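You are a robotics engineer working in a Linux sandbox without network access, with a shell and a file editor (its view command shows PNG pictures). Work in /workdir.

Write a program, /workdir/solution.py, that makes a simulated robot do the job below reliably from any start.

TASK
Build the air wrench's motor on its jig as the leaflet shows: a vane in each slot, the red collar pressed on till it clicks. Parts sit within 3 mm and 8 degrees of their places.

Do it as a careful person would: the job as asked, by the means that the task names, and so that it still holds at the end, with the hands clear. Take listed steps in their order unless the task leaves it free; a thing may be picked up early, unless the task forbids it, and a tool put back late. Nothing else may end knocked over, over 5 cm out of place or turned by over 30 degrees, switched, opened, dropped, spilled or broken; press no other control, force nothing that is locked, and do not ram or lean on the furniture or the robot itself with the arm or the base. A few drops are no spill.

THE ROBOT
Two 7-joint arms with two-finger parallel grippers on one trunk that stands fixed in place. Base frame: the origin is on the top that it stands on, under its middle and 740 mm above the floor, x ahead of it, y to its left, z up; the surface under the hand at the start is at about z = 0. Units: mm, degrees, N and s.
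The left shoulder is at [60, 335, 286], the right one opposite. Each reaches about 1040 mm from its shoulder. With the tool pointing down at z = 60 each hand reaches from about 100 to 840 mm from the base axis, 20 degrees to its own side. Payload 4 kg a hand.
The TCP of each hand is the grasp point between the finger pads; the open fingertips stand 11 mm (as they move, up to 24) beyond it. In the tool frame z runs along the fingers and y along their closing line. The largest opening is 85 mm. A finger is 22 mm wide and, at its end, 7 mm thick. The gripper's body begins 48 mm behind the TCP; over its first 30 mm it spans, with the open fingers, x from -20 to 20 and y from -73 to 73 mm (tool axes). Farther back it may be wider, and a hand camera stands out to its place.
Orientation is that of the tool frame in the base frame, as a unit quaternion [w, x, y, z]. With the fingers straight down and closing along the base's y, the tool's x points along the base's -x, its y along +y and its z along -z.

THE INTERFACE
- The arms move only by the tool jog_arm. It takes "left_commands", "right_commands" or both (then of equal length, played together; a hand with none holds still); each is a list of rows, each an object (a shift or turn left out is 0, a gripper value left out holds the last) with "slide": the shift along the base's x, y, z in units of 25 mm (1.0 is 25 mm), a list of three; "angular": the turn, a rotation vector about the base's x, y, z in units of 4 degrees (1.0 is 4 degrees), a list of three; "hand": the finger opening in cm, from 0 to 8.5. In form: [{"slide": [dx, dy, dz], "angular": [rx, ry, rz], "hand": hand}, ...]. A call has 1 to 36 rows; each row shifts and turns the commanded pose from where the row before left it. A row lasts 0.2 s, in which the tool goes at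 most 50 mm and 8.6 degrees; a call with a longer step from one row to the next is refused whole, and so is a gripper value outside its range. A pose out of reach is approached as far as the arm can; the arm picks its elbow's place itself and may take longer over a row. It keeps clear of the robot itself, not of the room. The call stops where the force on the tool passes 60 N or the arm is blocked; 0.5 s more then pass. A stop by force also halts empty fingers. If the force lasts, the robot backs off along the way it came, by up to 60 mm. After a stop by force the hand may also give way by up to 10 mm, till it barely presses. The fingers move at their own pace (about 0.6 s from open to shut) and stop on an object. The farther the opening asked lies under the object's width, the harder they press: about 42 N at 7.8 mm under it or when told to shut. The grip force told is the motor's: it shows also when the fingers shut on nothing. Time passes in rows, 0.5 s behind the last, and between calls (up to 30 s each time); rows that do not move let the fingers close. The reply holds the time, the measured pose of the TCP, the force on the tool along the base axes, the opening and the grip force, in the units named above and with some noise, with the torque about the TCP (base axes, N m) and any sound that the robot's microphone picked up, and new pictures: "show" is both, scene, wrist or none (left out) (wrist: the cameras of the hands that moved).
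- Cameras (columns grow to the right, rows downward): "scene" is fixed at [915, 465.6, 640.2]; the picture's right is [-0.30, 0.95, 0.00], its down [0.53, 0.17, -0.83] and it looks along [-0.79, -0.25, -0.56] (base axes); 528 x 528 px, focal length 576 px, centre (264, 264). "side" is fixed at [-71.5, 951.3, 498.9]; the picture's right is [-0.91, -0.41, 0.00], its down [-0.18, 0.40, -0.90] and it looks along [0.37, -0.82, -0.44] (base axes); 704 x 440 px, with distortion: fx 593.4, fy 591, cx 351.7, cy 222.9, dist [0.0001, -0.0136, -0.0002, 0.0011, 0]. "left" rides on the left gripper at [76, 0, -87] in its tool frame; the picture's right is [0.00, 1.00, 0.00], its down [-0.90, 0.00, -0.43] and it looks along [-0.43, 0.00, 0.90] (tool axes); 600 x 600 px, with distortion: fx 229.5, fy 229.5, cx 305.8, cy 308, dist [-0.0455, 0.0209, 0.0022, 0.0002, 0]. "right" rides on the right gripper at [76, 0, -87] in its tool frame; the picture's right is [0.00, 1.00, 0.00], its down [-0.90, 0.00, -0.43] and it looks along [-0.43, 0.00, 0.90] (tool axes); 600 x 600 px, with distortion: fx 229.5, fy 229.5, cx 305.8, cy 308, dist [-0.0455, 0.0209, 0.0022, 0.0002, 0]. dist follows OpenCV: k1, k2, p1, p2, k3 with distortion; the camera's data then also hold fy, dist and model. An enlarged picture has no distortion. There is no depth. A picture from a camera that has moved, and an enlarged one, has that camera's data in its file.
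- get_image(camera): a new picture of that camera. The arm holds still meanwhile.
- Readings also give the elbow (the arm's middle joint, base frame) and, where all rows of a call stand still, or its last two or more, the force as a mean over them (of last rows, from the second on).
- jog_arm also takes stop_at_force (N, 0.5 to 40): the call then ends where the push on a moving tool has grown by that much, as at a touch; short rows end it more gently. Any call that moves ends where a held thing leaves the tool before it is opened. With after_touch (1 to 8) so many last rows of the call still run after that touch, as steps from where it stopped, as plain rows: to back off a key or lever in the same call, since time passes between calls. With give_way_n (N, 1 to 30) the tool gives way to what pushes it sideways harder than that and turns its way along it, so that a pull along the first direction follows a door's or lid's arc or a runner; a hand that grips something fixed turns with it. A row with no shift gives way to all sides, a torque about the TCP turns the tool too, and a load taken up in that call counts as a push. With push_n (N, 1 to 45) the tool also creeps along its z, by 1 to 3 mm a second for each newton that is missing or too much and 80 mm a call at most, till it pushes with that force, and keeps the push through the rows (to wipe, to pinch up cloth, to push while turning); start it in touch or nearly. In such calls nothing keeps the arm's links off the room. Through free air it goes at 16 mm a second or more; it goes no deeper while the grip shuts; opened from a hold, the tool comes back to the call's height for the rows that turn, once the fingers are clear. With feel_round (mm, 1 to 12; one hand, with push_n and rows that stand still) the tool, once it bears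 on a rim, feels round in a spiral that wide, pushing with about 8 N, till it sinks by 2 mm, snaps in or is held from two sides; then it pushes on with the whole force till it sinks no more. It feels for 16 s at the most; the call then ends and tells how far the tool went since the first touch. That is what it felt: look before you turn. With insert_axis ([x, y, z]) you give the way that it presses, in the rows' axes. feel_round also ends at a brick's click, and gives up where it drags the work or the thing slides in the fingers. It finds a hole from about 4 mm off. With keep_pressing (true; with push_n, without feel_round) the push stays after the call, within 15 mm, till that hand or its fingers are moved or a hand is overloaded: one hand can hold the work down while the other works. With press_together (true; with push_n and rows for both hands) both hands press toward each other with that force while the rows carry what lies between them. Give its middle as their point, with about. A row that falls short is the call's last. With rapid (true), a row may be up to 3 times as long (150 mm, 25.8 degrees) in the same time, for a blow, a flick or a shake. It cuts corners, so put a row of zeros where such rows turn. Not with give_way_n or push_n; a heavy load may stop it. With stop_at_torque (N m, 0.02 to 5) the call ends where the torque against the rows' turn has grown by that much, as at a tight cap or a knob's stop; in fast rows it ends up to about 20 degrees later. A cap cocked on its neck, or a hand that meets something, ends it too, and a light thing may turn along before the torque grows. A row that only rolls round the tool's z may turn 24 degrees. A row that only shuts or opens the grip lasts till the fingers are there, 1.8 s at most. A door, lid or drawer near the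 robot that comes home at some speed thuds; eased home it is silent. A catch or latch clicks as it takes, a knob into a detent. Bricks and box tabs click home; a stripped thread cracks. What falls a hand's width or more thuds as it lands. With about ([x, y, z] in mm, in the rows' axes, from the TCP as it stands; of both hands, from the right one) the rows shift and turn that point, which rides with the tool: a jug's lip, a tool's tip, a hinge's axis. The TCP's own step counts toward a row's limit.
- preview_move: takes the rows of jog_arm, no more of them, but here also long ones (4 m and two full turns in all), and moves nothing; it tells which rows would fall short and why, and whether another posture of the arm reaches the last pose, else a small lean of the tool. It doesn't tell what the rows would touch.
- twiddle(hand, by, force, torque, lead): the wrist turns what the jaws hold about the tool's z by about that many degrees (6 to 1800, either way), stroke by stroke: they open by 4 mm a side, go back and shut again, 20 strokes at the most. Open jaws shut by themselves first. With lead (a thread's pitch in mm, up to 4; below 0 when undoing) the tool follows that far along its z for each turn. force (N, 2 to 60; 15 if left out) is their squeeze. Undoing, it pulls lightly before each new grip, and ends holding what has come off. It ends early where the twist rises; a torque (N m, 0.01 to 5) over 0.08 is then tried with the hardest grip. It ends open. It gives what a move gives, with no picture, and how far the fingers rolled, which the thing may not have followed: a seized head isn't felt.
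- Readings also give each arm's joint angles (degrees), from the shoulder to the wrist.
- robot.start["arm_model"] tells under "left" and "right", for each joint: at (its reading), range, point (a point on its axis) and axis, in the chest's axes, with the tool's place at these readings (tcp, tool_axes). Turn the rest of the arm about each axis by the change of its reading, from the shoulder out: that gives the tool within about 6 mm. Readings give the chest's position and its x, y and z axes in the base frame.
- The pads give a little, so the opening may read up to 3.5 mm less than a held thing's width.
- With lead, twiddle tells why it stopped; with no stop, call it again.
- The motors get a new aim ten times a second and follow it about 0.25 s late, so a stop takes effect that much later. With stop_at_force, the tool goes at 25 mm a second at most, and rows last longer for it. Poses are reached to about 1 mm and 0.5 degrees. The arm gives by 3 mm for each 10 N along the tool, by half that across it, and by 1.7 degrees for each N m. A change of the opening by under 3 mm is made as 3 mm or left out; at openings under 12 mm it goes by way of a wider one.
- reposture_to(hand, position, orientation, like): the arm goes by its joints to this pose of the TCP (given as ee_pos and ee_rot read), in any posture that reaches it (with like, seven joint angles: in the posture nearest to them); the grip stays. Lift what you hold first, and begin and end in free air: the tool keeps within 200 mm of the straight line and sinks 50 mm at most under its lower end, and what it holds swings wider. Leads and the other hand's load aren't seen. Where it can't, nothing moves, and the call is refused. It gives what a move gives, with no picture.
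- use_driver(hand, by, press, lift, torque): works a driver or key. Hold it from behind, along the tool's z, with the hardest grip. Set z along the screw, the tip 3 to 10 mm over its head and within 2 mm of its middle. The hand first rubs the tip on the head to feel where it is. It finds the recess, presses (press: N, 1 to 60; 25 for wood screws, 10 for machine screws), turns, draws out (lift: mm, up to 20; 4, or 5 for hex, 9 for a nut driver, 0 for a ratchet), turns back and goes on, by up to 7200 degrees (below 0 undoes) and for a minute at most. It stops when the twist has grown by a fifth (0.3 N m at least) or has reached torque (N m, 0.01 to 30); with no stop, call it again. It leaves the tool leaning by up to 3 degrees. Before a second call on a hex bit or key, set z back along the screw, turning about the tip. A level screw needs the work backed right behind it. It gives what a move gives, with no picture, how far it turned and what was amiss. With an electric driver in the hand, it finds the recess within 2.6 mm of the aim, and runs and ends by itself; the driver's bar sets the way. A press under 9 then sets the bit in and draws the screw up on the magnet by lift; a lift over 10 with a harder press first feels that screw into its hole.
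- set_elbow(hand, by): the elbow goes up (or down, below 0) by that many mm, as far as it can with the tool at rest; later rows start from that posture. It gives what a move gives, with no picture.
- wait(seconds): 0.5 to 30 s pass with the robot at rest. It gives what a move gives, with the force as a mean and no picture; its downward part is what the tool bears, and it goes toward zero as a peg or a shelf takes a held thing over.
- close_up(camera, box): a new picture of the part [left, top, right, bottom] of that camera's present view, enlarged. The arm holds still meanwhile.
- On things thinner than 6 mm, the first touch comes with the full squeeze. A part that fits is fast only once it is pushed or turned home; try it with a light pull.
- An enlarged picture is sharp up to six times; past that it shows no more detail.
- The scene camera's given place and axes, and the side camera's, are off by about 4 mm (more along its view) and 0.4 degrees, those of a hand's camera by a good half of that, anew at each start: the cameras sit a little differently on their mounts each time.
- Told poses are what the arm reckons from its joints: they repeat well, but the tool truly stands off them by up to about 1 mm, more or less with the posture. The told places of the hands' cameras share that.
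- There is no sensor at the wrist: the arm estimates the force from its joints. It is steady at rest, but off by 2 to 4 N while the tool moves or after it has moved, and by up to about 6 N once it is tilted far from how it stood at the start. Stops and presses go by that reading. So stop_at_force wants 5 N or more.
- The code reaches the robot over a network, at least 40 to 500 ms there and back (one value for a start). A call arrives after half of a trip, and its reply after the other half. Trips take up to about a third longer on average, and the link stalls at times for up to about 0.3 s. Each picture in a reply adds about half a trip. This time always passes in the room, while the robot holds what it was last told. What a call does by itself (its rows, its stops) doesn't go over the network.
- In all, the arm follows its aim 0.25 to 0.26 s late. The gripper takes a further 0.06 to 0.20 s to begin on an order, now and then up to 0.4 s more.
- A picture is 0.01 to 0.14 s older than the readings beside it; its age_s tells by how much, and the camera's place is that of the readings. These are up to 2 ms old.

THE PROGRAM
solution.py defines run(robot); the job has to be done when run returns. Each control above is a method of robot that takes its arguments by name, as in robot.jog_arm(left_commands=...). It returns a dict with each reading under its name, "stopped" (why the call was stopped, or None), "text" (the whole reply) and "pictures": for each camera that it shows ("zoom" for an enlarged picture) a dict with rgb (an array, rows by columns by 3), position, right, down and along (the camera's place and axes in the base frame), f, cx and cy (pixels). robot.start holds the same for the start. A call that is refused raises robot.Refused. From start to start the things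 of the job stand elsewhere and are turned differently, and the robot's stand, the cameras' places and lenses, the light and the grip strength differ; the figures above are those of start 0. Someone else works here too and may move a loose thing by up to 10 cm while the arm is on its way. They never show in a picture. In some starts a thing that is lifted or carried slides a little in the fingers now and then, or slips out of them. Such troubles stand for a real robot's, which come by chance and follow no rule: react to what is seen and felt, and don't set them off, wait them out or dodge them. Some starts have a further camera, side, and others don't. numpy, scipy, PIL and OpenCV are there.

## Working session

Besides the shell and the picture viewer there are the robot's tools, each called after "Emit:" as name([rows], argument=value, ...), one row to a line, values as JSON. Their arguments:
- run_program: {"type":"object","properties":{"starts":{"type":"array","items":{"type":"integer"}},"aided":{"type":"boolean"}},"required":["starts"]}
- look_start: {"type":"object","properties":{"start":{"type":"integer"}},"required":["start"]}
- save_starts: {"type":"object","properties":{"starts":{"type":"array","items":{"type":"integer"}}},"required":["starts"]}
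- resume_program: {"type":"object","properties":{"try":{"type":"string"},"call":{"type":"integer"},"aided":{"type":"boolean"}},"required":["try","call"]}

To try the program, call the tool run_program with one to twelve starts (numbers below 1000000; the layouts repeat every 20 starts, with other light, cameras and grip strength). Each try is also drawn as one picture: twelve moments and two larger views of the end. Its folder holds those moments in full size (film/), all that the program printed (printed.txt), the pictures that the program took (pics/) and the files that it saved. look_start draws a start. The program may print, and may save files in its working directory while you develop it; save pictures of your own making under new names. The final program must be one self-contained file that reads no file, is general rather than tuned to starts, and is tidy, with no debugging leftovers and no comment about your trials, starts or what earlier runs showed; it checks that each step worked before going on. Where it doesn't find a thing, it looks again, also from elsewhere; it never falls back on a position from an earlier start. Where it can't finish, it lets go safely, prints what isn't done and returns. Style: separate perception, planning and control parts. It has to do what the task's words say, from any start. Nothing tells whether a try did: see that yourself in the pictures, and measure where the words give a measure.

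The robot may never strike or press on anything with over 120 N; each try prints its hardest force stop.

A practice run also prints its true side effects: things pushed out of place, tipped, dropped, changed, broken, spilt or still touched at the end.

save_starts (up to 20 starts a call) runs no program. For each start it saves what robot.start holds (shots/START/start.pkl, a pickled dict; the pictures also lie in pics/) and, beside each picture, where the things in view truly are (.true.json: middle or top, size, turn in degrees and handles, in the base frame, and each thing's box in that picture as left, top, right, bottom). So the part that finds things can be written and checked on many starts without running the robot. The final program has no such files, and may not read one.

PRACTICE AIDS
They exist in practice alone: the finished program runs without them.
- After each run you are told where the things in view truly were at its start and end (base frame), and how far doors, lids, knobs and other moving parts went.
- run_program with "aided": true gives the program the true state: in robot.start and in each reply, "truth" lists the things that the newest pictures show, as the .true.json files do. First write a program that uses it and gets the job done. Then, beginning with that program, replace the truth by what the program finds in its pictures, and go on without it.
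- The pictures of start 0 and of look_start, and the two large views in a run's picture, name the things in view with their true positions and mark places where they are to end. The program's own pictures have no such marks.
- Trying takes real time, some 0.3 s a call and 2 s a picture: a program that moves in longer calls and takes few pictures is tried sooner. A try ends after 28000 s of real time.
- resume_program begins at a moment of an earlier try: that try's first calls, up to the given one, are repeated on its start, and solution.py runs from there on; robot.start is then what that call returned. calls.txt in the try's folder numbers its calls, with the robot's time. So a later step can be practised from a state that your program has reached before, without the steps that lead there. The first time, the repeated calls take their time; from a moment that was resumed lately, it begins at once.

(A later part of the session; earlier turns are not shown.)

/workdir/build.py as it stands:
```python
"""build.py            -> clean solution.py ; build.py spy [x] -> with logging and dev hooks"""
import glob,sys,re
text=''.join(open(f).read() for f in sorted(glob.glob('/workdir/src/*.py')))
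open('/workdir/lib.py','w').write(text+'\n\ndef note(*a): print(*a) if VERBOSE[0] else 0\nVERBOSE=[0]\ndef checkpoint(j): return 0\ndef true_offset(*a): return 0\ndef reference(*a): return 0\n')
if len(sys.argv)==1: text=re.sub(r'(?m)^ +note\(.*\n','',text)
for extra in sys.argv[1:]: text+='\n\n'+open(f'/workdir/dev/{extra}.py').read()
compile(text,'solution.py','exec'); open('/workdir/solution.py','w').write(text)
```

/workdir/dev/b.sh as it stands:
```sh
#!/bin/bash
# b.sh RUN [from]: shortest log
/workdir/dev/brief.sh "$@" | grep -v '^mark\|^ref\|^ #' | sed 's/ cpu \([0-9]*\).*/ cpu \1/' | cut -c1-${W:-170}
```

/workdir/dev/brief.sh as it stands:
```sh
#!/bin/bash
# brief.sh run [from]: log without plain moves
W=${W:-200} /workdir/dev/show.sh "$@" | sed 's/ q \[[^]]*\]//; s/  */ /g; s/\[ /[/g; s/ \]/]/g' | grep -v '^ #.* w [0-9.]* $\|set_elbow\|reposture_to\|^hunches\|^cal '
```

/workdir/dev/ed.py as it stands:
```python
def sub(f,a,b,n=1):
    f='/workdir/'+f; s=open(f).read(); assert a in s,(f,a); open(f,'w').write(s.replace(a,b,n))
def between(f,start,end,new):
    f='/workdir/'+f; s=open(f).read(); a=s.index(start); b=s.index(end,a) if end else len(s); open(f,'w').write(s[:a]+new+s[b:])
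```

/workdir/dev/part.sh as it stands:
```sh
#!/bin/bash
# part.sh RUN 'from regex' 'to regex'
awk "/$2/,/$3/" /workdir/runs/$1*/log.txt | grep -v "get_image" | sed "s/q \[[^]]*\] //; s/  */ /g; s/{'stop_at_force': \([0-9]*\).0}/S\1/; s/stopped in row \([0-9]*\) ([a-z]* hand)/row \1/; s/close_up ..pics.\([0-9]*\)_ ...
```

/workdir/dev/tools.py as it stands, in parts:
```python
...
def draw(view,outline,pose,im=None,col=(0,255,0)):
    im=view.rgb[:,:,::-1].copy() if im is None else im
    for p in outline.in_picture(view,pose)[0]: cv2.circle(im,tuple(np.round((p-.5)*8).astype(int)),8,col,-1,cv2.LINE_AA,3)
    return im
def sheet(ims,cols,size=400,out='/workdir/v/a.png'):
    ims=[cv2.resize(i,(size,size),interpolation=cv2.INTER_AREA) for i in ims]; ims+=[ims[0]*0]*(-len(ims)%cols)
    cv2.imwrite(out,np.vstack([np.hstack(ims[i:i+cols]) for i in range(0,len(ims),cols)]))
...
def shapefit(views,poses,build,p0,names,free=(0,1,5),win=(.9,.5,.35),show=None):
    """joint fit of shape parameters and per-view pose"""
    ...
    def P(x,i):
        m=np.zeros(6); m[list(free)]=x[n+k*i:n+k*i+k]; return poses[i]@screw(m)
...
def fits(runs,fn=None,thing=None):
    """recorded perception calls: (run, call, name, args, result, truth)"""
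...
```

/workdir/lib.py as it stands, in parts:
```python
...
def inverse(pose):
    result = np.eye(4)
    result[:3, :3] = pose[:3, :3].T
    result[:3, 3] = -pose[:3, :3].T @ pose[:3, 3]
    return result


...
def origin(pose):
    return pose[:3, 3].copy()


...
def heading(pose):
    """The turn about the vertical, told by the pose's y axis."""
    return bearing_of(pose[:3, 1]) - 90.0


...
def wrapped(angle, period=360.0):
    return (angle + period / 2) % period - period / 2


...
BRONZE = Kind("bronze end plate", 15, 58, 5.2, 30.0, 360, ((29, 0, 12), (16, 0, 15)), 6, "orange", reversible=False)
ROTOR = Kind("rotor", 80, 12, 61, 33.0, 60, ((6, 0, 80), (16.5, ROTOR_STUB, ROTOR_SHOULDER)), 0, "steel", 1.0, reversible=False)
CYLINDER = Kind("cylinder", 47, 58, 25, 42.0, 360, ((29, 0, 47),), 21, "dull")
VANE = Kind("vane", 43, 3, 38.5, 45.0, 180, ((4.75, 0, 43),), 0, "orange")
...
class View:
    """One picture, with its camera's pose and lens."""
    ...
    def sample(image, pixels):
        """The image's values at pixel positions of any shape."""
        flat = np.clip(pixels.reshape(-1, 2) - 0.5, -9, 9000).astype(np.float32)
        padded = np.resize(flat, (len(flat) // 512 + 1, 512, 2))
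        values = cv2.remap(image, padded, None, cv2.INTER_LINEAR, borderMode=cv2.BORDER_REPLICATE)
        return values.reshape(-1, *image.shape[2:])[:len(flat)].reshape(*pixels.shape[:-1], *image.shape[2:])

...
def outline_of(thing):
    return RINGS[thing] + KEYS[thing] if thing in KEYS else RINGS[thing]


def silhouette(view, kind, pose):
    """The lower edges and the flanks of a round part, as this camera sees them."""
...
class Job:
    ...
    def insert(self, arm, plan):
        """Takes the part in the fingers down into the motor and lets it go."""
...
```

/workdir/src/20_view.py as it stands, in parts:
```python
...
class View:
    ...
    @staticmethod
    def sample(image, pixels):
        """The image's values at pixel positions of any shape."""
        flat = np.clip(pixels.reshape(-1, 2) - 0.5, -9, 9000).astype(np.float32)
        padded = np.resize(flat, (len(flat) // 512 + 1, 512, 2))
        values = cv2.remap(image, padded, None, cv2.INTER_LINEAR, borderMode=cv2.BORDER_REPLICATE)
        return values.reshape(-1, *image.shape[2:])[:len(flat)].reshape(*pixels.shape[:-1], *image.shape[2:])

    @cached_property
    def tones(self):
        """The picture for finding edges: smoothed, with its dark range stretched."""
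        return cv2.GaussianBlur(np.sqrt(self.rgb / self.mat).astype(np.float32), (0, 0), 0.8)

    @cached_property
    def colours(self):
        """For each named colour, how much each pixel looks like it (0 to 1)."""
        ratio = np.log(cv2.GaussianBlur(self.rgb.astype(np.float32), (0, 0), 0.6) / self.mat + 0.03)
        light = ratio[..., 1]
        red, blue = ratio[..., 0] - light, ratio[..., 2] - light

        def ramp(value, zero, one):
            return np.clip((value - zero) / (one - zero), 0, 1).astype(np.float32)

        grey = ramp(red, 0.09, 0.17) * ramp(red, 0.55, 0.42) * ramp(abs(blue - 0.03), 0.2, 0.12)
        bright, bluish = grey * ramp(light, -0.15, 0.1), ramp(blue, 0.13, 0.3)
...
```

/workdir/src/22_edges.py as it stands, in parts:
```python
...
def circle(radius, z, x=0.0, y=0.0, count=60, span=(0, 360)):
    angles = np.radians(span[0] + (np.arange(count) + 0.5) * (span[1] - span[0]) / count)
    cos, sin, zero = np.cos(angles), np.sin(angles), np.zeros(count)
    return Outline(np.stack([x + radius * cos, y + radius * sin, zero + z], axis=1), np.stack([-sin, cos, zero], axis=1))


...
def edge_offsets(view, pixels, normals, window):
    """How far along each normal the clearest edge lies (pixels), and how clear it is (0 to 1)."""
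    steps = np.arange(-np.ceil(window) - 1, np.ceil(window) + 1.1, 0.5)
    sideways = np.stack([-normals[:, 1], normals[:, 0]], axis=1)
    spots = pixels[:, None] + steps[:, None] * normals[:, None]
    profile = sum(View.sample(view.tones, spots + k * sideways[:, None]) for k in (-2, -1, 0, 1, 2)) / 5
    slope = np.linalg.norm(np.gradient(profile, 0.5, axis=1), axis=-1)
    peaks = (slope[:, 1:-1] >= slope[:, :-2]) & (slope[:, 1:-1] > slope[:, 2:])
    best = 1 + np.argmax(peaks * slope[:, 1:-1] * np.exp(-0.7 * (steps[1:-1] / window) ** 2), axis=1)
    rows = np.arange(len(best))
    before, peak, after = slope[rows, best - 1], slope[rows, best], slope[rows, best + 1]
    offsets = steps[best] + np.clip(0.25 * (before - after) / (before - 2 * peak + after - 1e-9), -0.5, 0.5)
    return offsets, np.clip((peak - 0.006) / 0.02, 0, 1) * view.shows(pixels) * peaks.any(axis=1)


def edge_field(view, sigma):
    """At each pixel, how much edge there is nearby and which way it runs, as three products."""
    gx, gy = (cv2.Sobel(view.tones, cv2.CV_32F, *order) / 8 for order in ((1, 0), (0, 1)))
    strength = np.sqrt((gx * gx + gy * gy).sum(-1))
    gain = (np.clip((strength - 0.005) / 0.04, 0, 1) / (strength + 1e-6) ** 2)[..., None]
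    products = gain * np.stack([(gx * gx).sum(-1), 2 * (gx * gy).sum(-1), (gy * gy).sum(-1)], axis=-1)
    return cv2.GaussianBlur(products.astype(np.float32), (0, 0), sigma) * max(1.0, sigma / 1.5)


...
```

```bash
cd /workdir && dev/part.sh 036_start11 '@269 ' '@304 ' | awk '/^hold/,0' | cut -c1-150; cat > /tmp/a.py <<'E'
import sys; sys.path.insert(0,'dev')
from tools import *
ims=[]
g=lambda im:(255*(im/255.)**.6).astype(np.uint8)
for run,n,name,args,res,tr in fits('036_start11',None,'cyl'):
    if n>292: break
    if name=='measure' and n in (173,274): ims.append(g(draw(args[0],outline_of(CYLINDER),res[0])))
    if name=='measure_held' and n>270: pose=args[2]@res[0]; ims.append(g(draw(args[0],outline_of(CYLINDER)+silhouette(args[0],CYLINDER,pose),pose)))
    if name=='find_fallen' and n<212:
        for e in args[0][:2]:
            ims.append(g(e.view.rgb[:,:,::-1])); ims.append(cv2.applyColorMap(np.uint8((e.votes+1)*127),cv2.COLORMAP_JET))
    print(n,name)
sheet(ims,4,480)
E
python3 /tmp/a.py | tr '\n' ' '
```

```text
hold [-1.22 0.03 45.88] moved [-1.55 0.03 1.56] [-0.05 -0.92 0.64] fit 0.85 true ([-0.2, 0.4, -1.0], 180) tilt 0.85
 #282 pic 321
mark plate [ 0.08 -0.72 0. ] 0.0 fit 1.0
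 #283 pic 322
mark rotor [-0.62 -0.87 0. ] -0.3 fit 1.0
 #284 pic 323
mark dowel [ 0.32 -0.62 0. ] 0.0 fit 1.0
 #285 t456.5 r n6 [295.7, 160.0, 166.1] F [-0.9, -0.1, -3.9] g 42.6 w 57.1 
 #286 t458.4 r n6 S7 [295.1, 159.8, 157.9] F [-0.9, -0.2, -4.2] g 43.0 w 57.1 
 #287 t460.2 r n5 S7 [295.6, 160.2, 153.7] F [-0.5, -0.6, -4.2] g 42.5 w 57.1 
 #288 t462.0 r n5 S7 [295.8, 160.5, 150.4] F [-1.0, -0.8, 2.7] g 42.9 w 57.1 
 #289 pic 329
hold [-1.25 -0.11 45.94] moved [-0.03 -0.14 0.06] [ 0.13 -0.05 -1.15] fit 0.85 true ([0.0, 0.1, -1.0], 179) tilt 0.46
 #290 t464.4 r n4 [295.8, 159.7, 150.6] F [-0.5, -0.2, -3.0] g 42.9 w 57.1 
 #291 t466.0 r n4 [295.1, 159.9, 168.4] F [-0.2, -0.2, -4.3] g 42.7 w 57.1 
SETBACK it didn't go in
== cylinder 0.0 @291 cpu 29 dow(23,-0,60 y-30 t1) bro(0,-0,38 y1 t0) rot(0,-1,73 y180 t0) cyl(0,-1,147 y11 t179)
 #293 t468.2 r n6 [295.3, 98.6, 168.7] F [-1.1, 0.5, -3.5] g 43.0 w 57.1 
 #294 pic 334
hold [-1.27 -0.34 46.22] moved [-0.02 -0.23 0.28] [ 0.15 -0.05 2.61] fit 0.83 true ([-0.1, -0.1, -1.0], 179) tilt 0.22
 #295 pic 335
mark plate [ 0.32 -0.49 0. ] 0.0 fit 1.0
 #296 pic 336
mark rotor [-0.34 -0.84 0. ] -0.3 fit 1.0
 #297 pic 337
mark dowel [ 0.85 -0.73 0. ] 0.0 fit 1.0
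 #298 t472.5 r n6 [296.5, 159.8, 168.0] F [-1.3, -0.9, -4.7] g 42.7 w 57.1 
 #299 t474.5 r n6 S7 [295.9, 160.3, 159.7] F [-0.4, 0.4, -4.3] g 42.6 w 57.1 
 #300 t476.3 r n5 S7 [296.0, 160.2, 153.5] F [-1.0, -0.1, -4.3] g 42.6 w 57.1 
 #301 t478.0 r n5 S7 [296.5, 160.8, 150.4] F [-1.8, -0.5, 2.2] g 42.5 w 57.1 
 #302 pic 342
hold [-1.2 0.08 45.76] moved [ 0.06 0.42 -0.46] [ 0.01 0.14 -2.39] fit 0.88 true ([-0.3, 0.1, -0.9], 179) tilt 0.2
 #303 t480.0 r n4 [295.9, 159.8, 150.5] F [-1.3, -0.1, -1.1] g 42.0 w 57.1 
 #304 t481.6 r n4 [296.1, 159.8, 167.5] F [-0.5, -0.3, -4.5] g 42.5 w 57.1 
SETBACK it didn't go in
== cylinder 0.0 @304 cpu 29 dow(23,-0,60 y-30 t1) bro(0,-0,38 y1 t0) rot(0,-1,73 y180 t0) cyl(1,-1,146 y12 t179)
32 recognise 61 recognise 173 measure 184 suspects 193 find_fallen 217 measure 225 suspects 234 find_fallen 255 measure 263 measure_held 274 measure 281 measure_held 289 measure_held 
```

View /workdir/v/a.png

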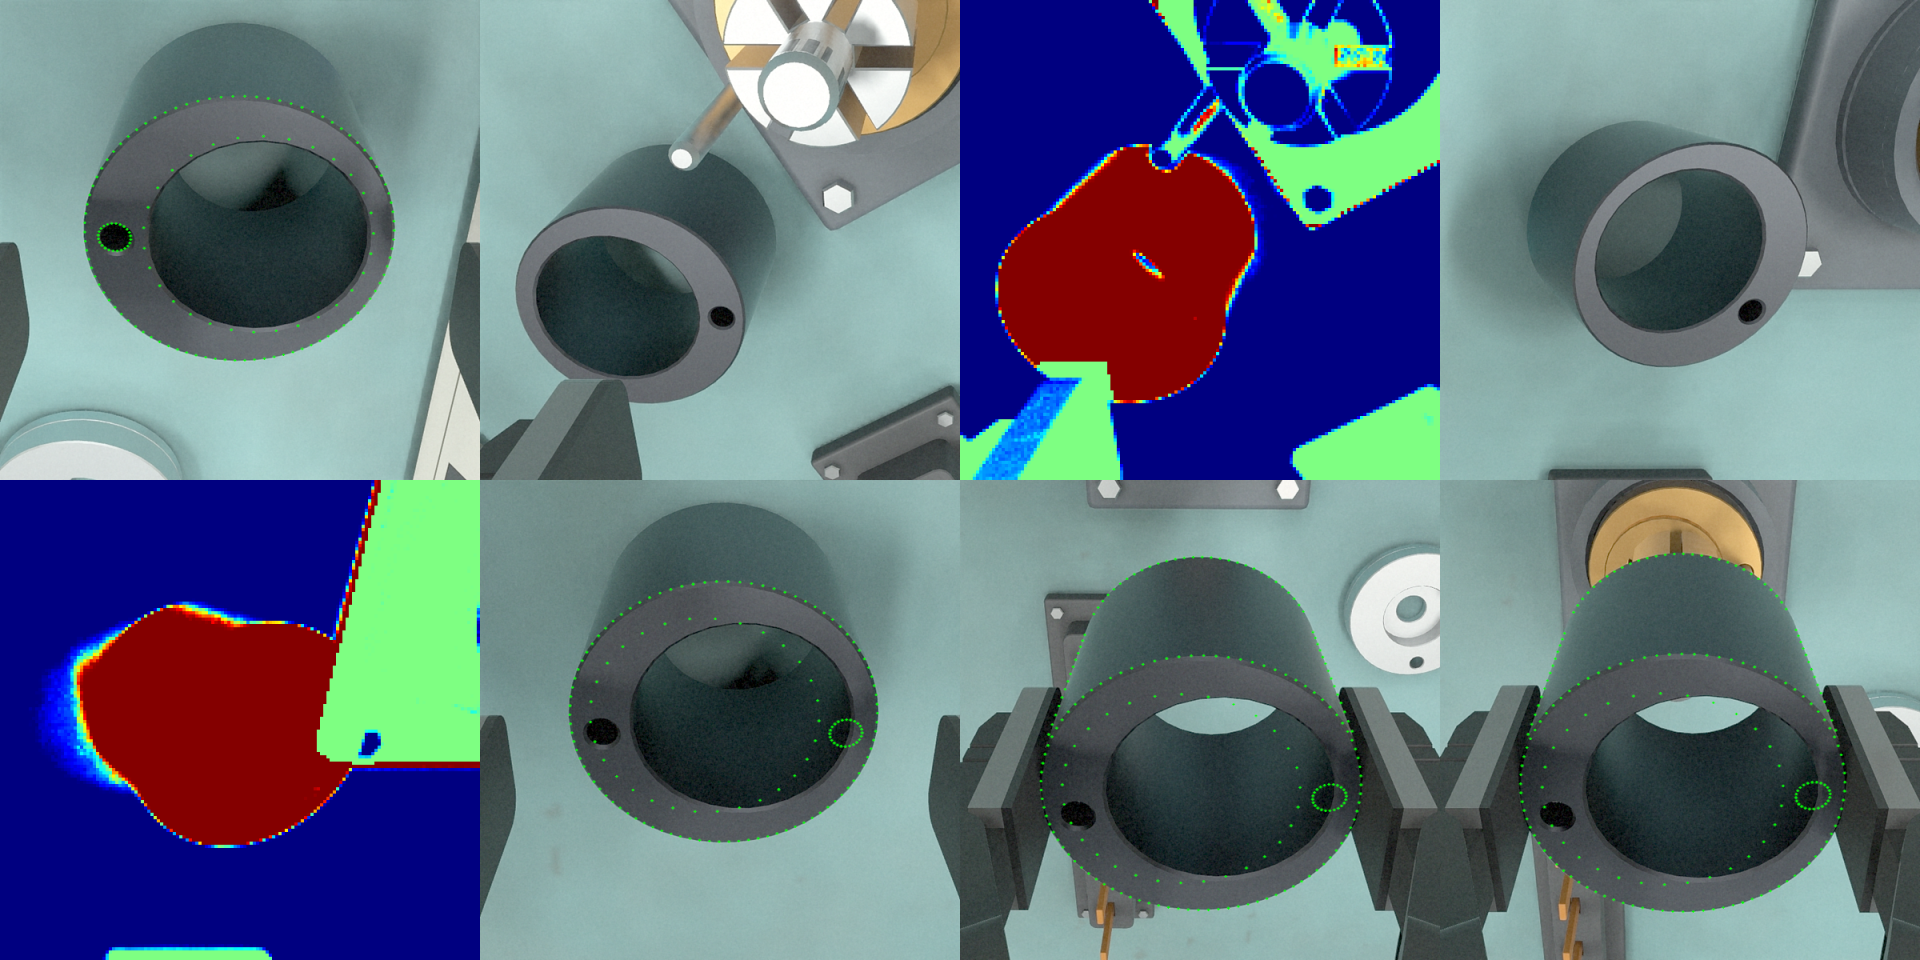

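```bash
cd /workdir && W=200 dev/b.sh 036_start14 | awk '/== cylinder/,0' | sed 's/ dow(.*//' | sed -n 5,22p; echo; W=200 dev/b.sh 036_start18 | awk '/CAL right/,/== cylinder/' | grep -v "^recog\|^suspects ..$" | sed 's/ dow(.*//' | awk '/== dowel/,/== rotor/{next}1' | head -60
```

```text
== cylinder 0.0 @150 cpu 9
suspects [('cylin',[330.0,-41.0,-0.0])]
inspect cylinder [330.45 -41.23 -0.] -> [317.69 -34.74 29.] axis [0.29 -0.96 0.] y [-0.96 -0.29 0.] fit 0.5 true ([2.3,-0.3,-5.0],0)
plan right 5.1 lean 45 45 width 58 72.0 goal [323.74 -150.58 0.] 0
put down [323.73 -150.58 0.01] 0 lean 45
lowered [324. -150.71 3.73] [323.73 -150.58 0.01]
== cylinder 0.0 @179 cpu 16
plan right 3.8 lean 0 0 width 58 72.0 goal [244.79 9.94 42.] 0
confirm [330.45 -148.84 0.01] -256.86 was [323.73 -150.58 0.01] 89.62 fit 0.14 colours 0.22
SETBACK it isn't where it was
== cylinder 0.0 @184 cpu 16
suspects [('cylin',[362.0,-160.0,-0.0])]
inspect cylinder [362.43 -160.48 -0.] -> [361.19 -155.74 29.] axis [-0. -1. -0.] y [-1. 0. 0.] fit 0.73 true ([-0.2,-0.3,0.0],90)
plan right 4.6 lean 45 45 width 58 72.0 goal [323.74 -150.58 0.] 0
put down [323.67 -150.62 0.09] 0 lean 45
lowered [323.59 -150.49 -0.37] [323.67 -150.62 0.09]
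== cylinder 0.0 @212 cpu 23
plan right 2.1 lean 0 0 width 58 72.0 goal [244.79 9.94 42.] 0

CAL right [-0.23 -2.18 1.96] [-0.1 0.26 0.12] [294.48 159.53 0.]
plan right 0.3 lean 0 0 width 12 26.0 goal [294.48 159.53 33.] 0
confirm [280.51 51.89 0.] 35.51 was [281.95 60.12 0.] 42.3 fit 0.59 colours 0.79
SETBACK the fingers didn't close on it
== rotor 30 @154 cpu 10
suspects [('rotor',[579.0,-519.0,0.0])]
inspect rotor [579.33 -518.94 0.] -> [530.03 -550.47 18.26] axis [0.45 -0.89 -0.12] y [-0.89 -0.45 -0.] fit -0.04 true ([-86.0,950.5,-2.3],90)
suspects [('rotor',[-305.0,-92.0,0.0])]
suspects [('rotor',[-103.0,118.0,0.0]),('rotor',[-108.0,-303.0,0.0]),('rotor',[132.0,-491.0,0.0])]
inspect rotor [131.91 -491.07 0.] -> [114.51 -545.14 16.5] axis [-1. -0.01 0.] y [-0.01 1. -0.] fit -0.01 true ([329.5,945.1,-0.5],90)
plan right 0.3 lean 0 0 width 12 26.0 goal [294.48 159.53 33.] 0
confirm [289.21 32.27 0.] 0.82 was [290.47 28.46 0.] 7.62 fit 0.54 colours 0.52
SETBACK the fingers didn't close on it
== rotor 30 @233 cpu 27
suspects [('rotor',[586.0,-527.0,0.0])]
inspect rotor [585.72 -526.8 0.] -> [594.12 -538.65 16.5] axis [-0.99 0.13 0.] y [0.13 0.99 0.] fit -0.09 true ([-150.1,938.7,-0.5],90)
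suspects [('rotor',[587.0,-528.0,-0.0])]
suspects [('rotor',[650.0,-420.0,0.0])]
inspect rotor [650.39 -419.73 0.] -> [641.03 -407.82 30.65] axis [0.17 -0.75 0.64] y [-0.97 -0.23 0.] fit 0.12 true ([-197.0,807.8,-14.6],90)
suspects [('rotor',[-302.0,-94.0,-0.0])]
plan right 0.3 lean 0 0 width 12 26.0 goal [294.48 159.53 33.] 0
confirm [300.32 -103.34 0.] 17.78 was [295.5 -105.94 0.] 20.24 fit 0.44 colours 0.32
SETBACK it isn't where it was
== rotor 30 @288 cpu 43
suspects [('rotor',[-90.0,-151.0,0.0])]
inspect rotor [-90.4 -150.69 0.] -> [-111.04 -148.22 16.5] axis [-0.02 1. -0.] y [-1. -0.02 0.] fit -0.04 true ([555.0,548.2,-0.5],90)
suspects [('rotor',[-91.0,-151.0,0.0])]
plan right 0.3 lean 0 0 width 12 26.0 goal [294.48 159.53 33.] 0
confirm [297.8 -110.88 0.] 2.15 was [295.37 -105.24 0.] 1.87 fit 0.46 colours 0.28
SETBACK it isn't where it was
== rotor 30 @315 cpu 51
suspects [('rotor',[-89.0,-145.0,0.0])]
inspect rotor [-89.06 -144.69 0.] -> [-121.91 -141.59 16.5] axis [0.41 0.91 0.] y [-0.91 0.41 0.] fit -0.04 true ([565.9,541.6,-0.5],90)
suspects [('rotor',[-89.0,-148.0,0.0])]
plan right 0.3 lean 0 0 width 12 26.0 goal [294.48 159.53 33.] 0
confirm [297.83 -111.59 0.] -1.01 was [295.37 -105.77 0.] 0.52 fit 0.37 colours 0.32
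SETBACK it isn't where it was
== rotor 30 @342 cpu 58
suspects [('rotor',[-92.0,-152.0,0.0])]
inspect rotor [-91.54 -151.59 0.] -> [-118.3 -182.14 17.9] axis [-0.81 0.58 -0.09] y [0.58 0.81 -0.] fit -0.04 true ([562.3,582.1,-1.9],90)
suspects [('rotor',[-89.0,-147.0,-0.0])]
plan right 0.3 lean 0 0 width 12 26.0 goal [294.48 159.53 33.] 0
confirm [297.4 -111.59 0.] 63.52 was [295.79 -105.94 0.] 57.86 fit 0.43 colours 0.33
SETBACK it isn't where it was
== rotor 30 @377 cpu 67
suspects [('rotor',[-90.0,-150.0,0.0])]
inspect rotor [-90.39 -150.38 0.] -> [-105.21 -133.9 19.79] axis [0.05 1. 0.] y [-1. 0.05 -0.] fit -0.04 true ([549.2,533.9,-3.8],90)
suspects [('rotor',[-92.0,-155.0,0.0])]
suspects [('rotor',[-130.0,216.0,-0.0])]
inspect rotor [-129.85 216.22 -0.] -> [-178.4 209.06 37.21] axis [0. -1. -0.] y [-1. -0. -0.] fit -0.05 true ([622.4,190.9,-21.2],90)
suspects [('rotor',[651.0,-408.0,0.0]),('rotor',[184.0,-515.0,-0.0])]
inspect rotor [650.56 -408.2 0.] -> [643.49 -390.93 19.57] axis [0.32 0.92 -0.22] y [-0.94 0.33 -0.] fit 0.22 true ([-199.5,790.9,-3.6],90)
inspect rotor [184.12 -514.91 -0.] -> [196.06 -561.81 16.5] axis [1. -0.09 0.] y [0.09 1. -0.] fit -0.06 true ([247.9,961.8,-0.5],90)
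suspects [('rotor',[641.0,22.0,0.0])]
inspect rotor [640.78 21.83 0.] -> [635.42 27.79 39.59] axis [-0.1 0.33 0.94] y [-0.96 -0.29 -0.] fit 0.04 true ([-191.4,372.2,-23.6],90)
suspects [('rotor',[651.0,-418.0,0.0])]
suspects [('rotor',[-302.0,-93.0,-0.0])]
suspects [('rotor',[441.0,399.0,0.0])]
inspect rotor [441.32 399.32 0.] -> [447.25 399.02 16.5] axis [1. -0.04 0.] y [0.04 1. 0.] fit 0.59 true ([-3.3,1.0,-0.5],90)
plan left 30.2 lean 10 10 width 33.0 47.0 goal [354.91 -5.84 16.5] 90
```

```bash
cd /workdir && cat > /tmp/a.py <<'E'
import sys; sys.path.insert(0,'dev')
from tools import *
seen=set()
rng=np.random.default_rng(0)
for run,n,name,args,res,tr in fits('03[56]','measure_held'):
    v=args[0]; key=(run,round(v.pose[0,3]-v.told[0,3]+0,0)*0,tuple(np.round(origin(inverse(v.told)@v.pose),1)))
    if key in seen or args[1] not in (CYLINDER,BRONZE,ROTOR,VANE): continue
    seen.add(key)
    px=rng.uniform(10,590,(4000,2)); a=rng.uniform(0,6.28,4000); nm=np.stack([np.cos(a),np.sin(a)],1)
    steps=np.arange(-3,3.1,.5); side=np.stack([-nm[:,1],nm[:,0]],1); spots=px[:,None]+steps[:,None]*nm[:,None]
    prof=sum(View.sample(v.tones,spots+k*side[:,None]) for k in (-2,-1,0,1,2))/5
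    peak=np.linalg.norm(np.gradient(prof,.5,axis=1),axis=-1).max(1); tone=prof.mean((1,2))
    raw=v.rgb.astype(np.float32); hp=abs(raw-cv2.GaussianBlur(raw,(0,0),1.5))
    print(run,v.mat.round(),'hp %.2f'%np.median(hp),' '.join('%.4f/%.4f'%(np.median(peak[m]),np.median((peak*tone)[m])) if m.sum()>40 else '   -   ' for m in [(tone>a)&(tone<b) for a,b in ((.2,.45),(.45,.6),(.6,.8),(.8,1.1))]),'all %.4f'%np.percentile(peak*tone,40))
E
python3 /tmp/a.py
```

```text
035_start3 [118. 161. 157.] hp 1.07 0.0136/0.0055 0.0101/0.0052 0.0088/0.0062 0.0050/0.0049 all 0.0045
035_start3 [125. 173. 171.] hp 1.49 0.0177/0.0063 0.0130/0.0066 0.0129/0.0088 0.0067/0.0060 all 0.0057
035_start5 [144. 202. 205.] hp 0.79 0.0118/0.0045 0.0069/0.0036 0.0055/0.0037 0.0031/0.0028 all 0.0028
035_start5 [147. 200. 197.] hp 1.46 0.0169/0.0057 0.0113/0.0056 0.0107/0.0071 0.0053/0.0051 all 0.0049
035_start6 [152. 206. 206.] hp 0.79 0.0088/0.0035 0.0082/0.0041 0.0060/0.0043 0.0031/0.0028 all 0.0028
035_start6 [123. 171. 173.] hp 1.27 0.0132/0.0053 0.0253/0.0134 0.0083/0.0056 0.0053/0.0051 all 0.0048
035_start7 [133. 189. 193.] hp 0.64 0.0060/0.0024 0.0067/0.0036 0.0097/0.0067 0.0031/0.0028 all 0.0027
035_start8 [155. 198. 190.] hp 0.89 0.0120/0.0048 0.0064/0.0034 0.0058/0.0038 0.0036/0.0032 all 0.0030
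035_start9 [148. 193. 187.] hp 0.67 0.0144/0.0051 0.0060/0.0032 0.0051/0.0035 0.0029/0.0026 all 0.0026
035_start9 [157. 205. 200.] hp 0.64 0.0058/0.0023 0.0168/0.0090 0.0039/0.0027 0.0024/0.0022 all 0.0021
036_start10 [134. 180. 180.] hp 0.89 0.0104/0.0039 0.0073/0.0038 0.0074/0.0050 0.0034/0.0034 all 0.0032
036_start10 [103. 142. 144.] hp 0.73 0.0092/0.0038 0.0198/0.0095 0.0082/0.0057 0.0038/0.0037 all 0.0034
036_start11 [134. 187. 182.] hp 1.38 0.0143/0.0060 0.0140/0.0070 0.0126/0.0088 0.0058/0.0053 all 0.0052
036_start11 [129. 181. 176.] hp 1.50 0.0183/0.0062 0.0129/0.0067 0.0089/0.0064 0.0067/0.0058 all 0.0056
036_start13 [138. 193. 200.] hp 0.70 0.0112/0.0046 0.0050/0.0026 0.0066/0.0045 0.0024/0.0025 all 0.0024
036_start13 [124. 177. 181.] hp 0.69 0.0067/0.0028 0.0175/0.0088 0.0070/0.0052 0.0032/0.0029 all 0.0028
036_start14 [117. 170. 172.] hp 0.78 0.0418/0.0153 0.0062/0.0034 0.0067/0.0046 0.0044/0.0042 all 0.0033
036_start18 [119. 173. 179.] hp 1.70 0.0257/0.0095 0.0133/0.0071 0.0118/0.0084 0.0070/0.0070 all 0.0065
```

```bash
cd /workdir && cat > /tmp/e.py <<'E'
import sys; sys.path.insert(0,'dev')
from ed import *
f='src/20_view.py'
sub(f,'''    @cached_property
    def colours(self):''','''    @cached_property
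    def grain(self):
        """At each pixel, the steepest slope of the tones that the camera's grain alone may give."""
        rgb = self.rgb.astype(np.float32)
        scatter = np.median(abs(rgb - cv2.GaussianBlur(rgb, (0, 0), 1.5))[::3, ::3]) / self.mat.mean()
        return np.float32(np.maximum(0.9 * scatter / (cv2.blur(self.tones.mean(axis=2), (7, 7)) + 0.01), 0.005))

    @cached_property
    def colours(self):''')
f='src/22_edges.py'
sub(f,"np.clip((peak - 0.006) / 0.02, 0, 1)","np.clip((peak - View.sample(view.grain, pixels)) / 0.02, 0, 1)")
sub(f,"(strength - 0.005) / 0.04","(strength - view.grain) / 0.04")
E
python3 /tmp/e.py && python3 build.py spy && cat > /tmp/a.py <<'E'
import sys; sys.path.insert(0,'dev')
from tools import *
V=[];P=[]
for run,n,name,args,res,tr in fits('03[56]','measure','cyl'):
    t=[t for t in tr if 'cyl' in t['name']]
    if t and t[0]['tilt']<5 and abs(wrapped(t[0]['yaw']+90-heading(res[0])))<5 and res[1]>.5: V.append(args[0]);P.append(res[0]); print(run,n,round(res[1],2),round(wrapped(t[0]['yaw']+90-heading(res[0])),1))
ims=shapefit(V,P,lambda R,r,e,h,p:circle(R,47,count=90)+circle(r,47,e,count=60)+circle(h,47,p,count=24),[28.5,20.6,-3.2,2.9,23],'R r e h p',win=(.9,.5,.35))
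sheet([(255*(i/255.)**.6).astype(np.uint8) for i in ims[:6]],3,600)
E
python3 /tmp/a.py
```

```text
035_start3 155 0.8 -0.0
035_start5 165 0.72 -1.6
035_start6 147 0.79 -1.6
035_start7 150 0.7 -1.4
035_start9 148 0.72 0.4
036_start10 157 0.73 -0.2
036_start11 173 0.66 0.5
036_start13 174 0.77 -0.1
036_start14 143 0.69 0.4
036_start18 593 0.67 -0.7
{'R': 28.59, 'r': 20.16, 'e': -3.46, 'h': 2.89, 'p': 22.71}
   [215.76 353.71   0.  ] -140.2 0.97
   [136.36 230.17   0.  ] -104.4 0.97
   [138.12 108.1    0.  ] -80.2 0.94
   [413.58 197.62   0.  ] -165.1 0.94
   [139.95 197.13   0.  ] -262.4 0.98
   [348.07 252.84   0.  ] 35.3 0.98
   [428.57 181.18   0.  ] -178.3 0.97
   [137.53  91.32   0.  ] 31.1 0.99
   [359.97 -33.37   0.  ] 42.5 0.98
   [ 60.43 222.07   0.  ] -261.8 0.89
```

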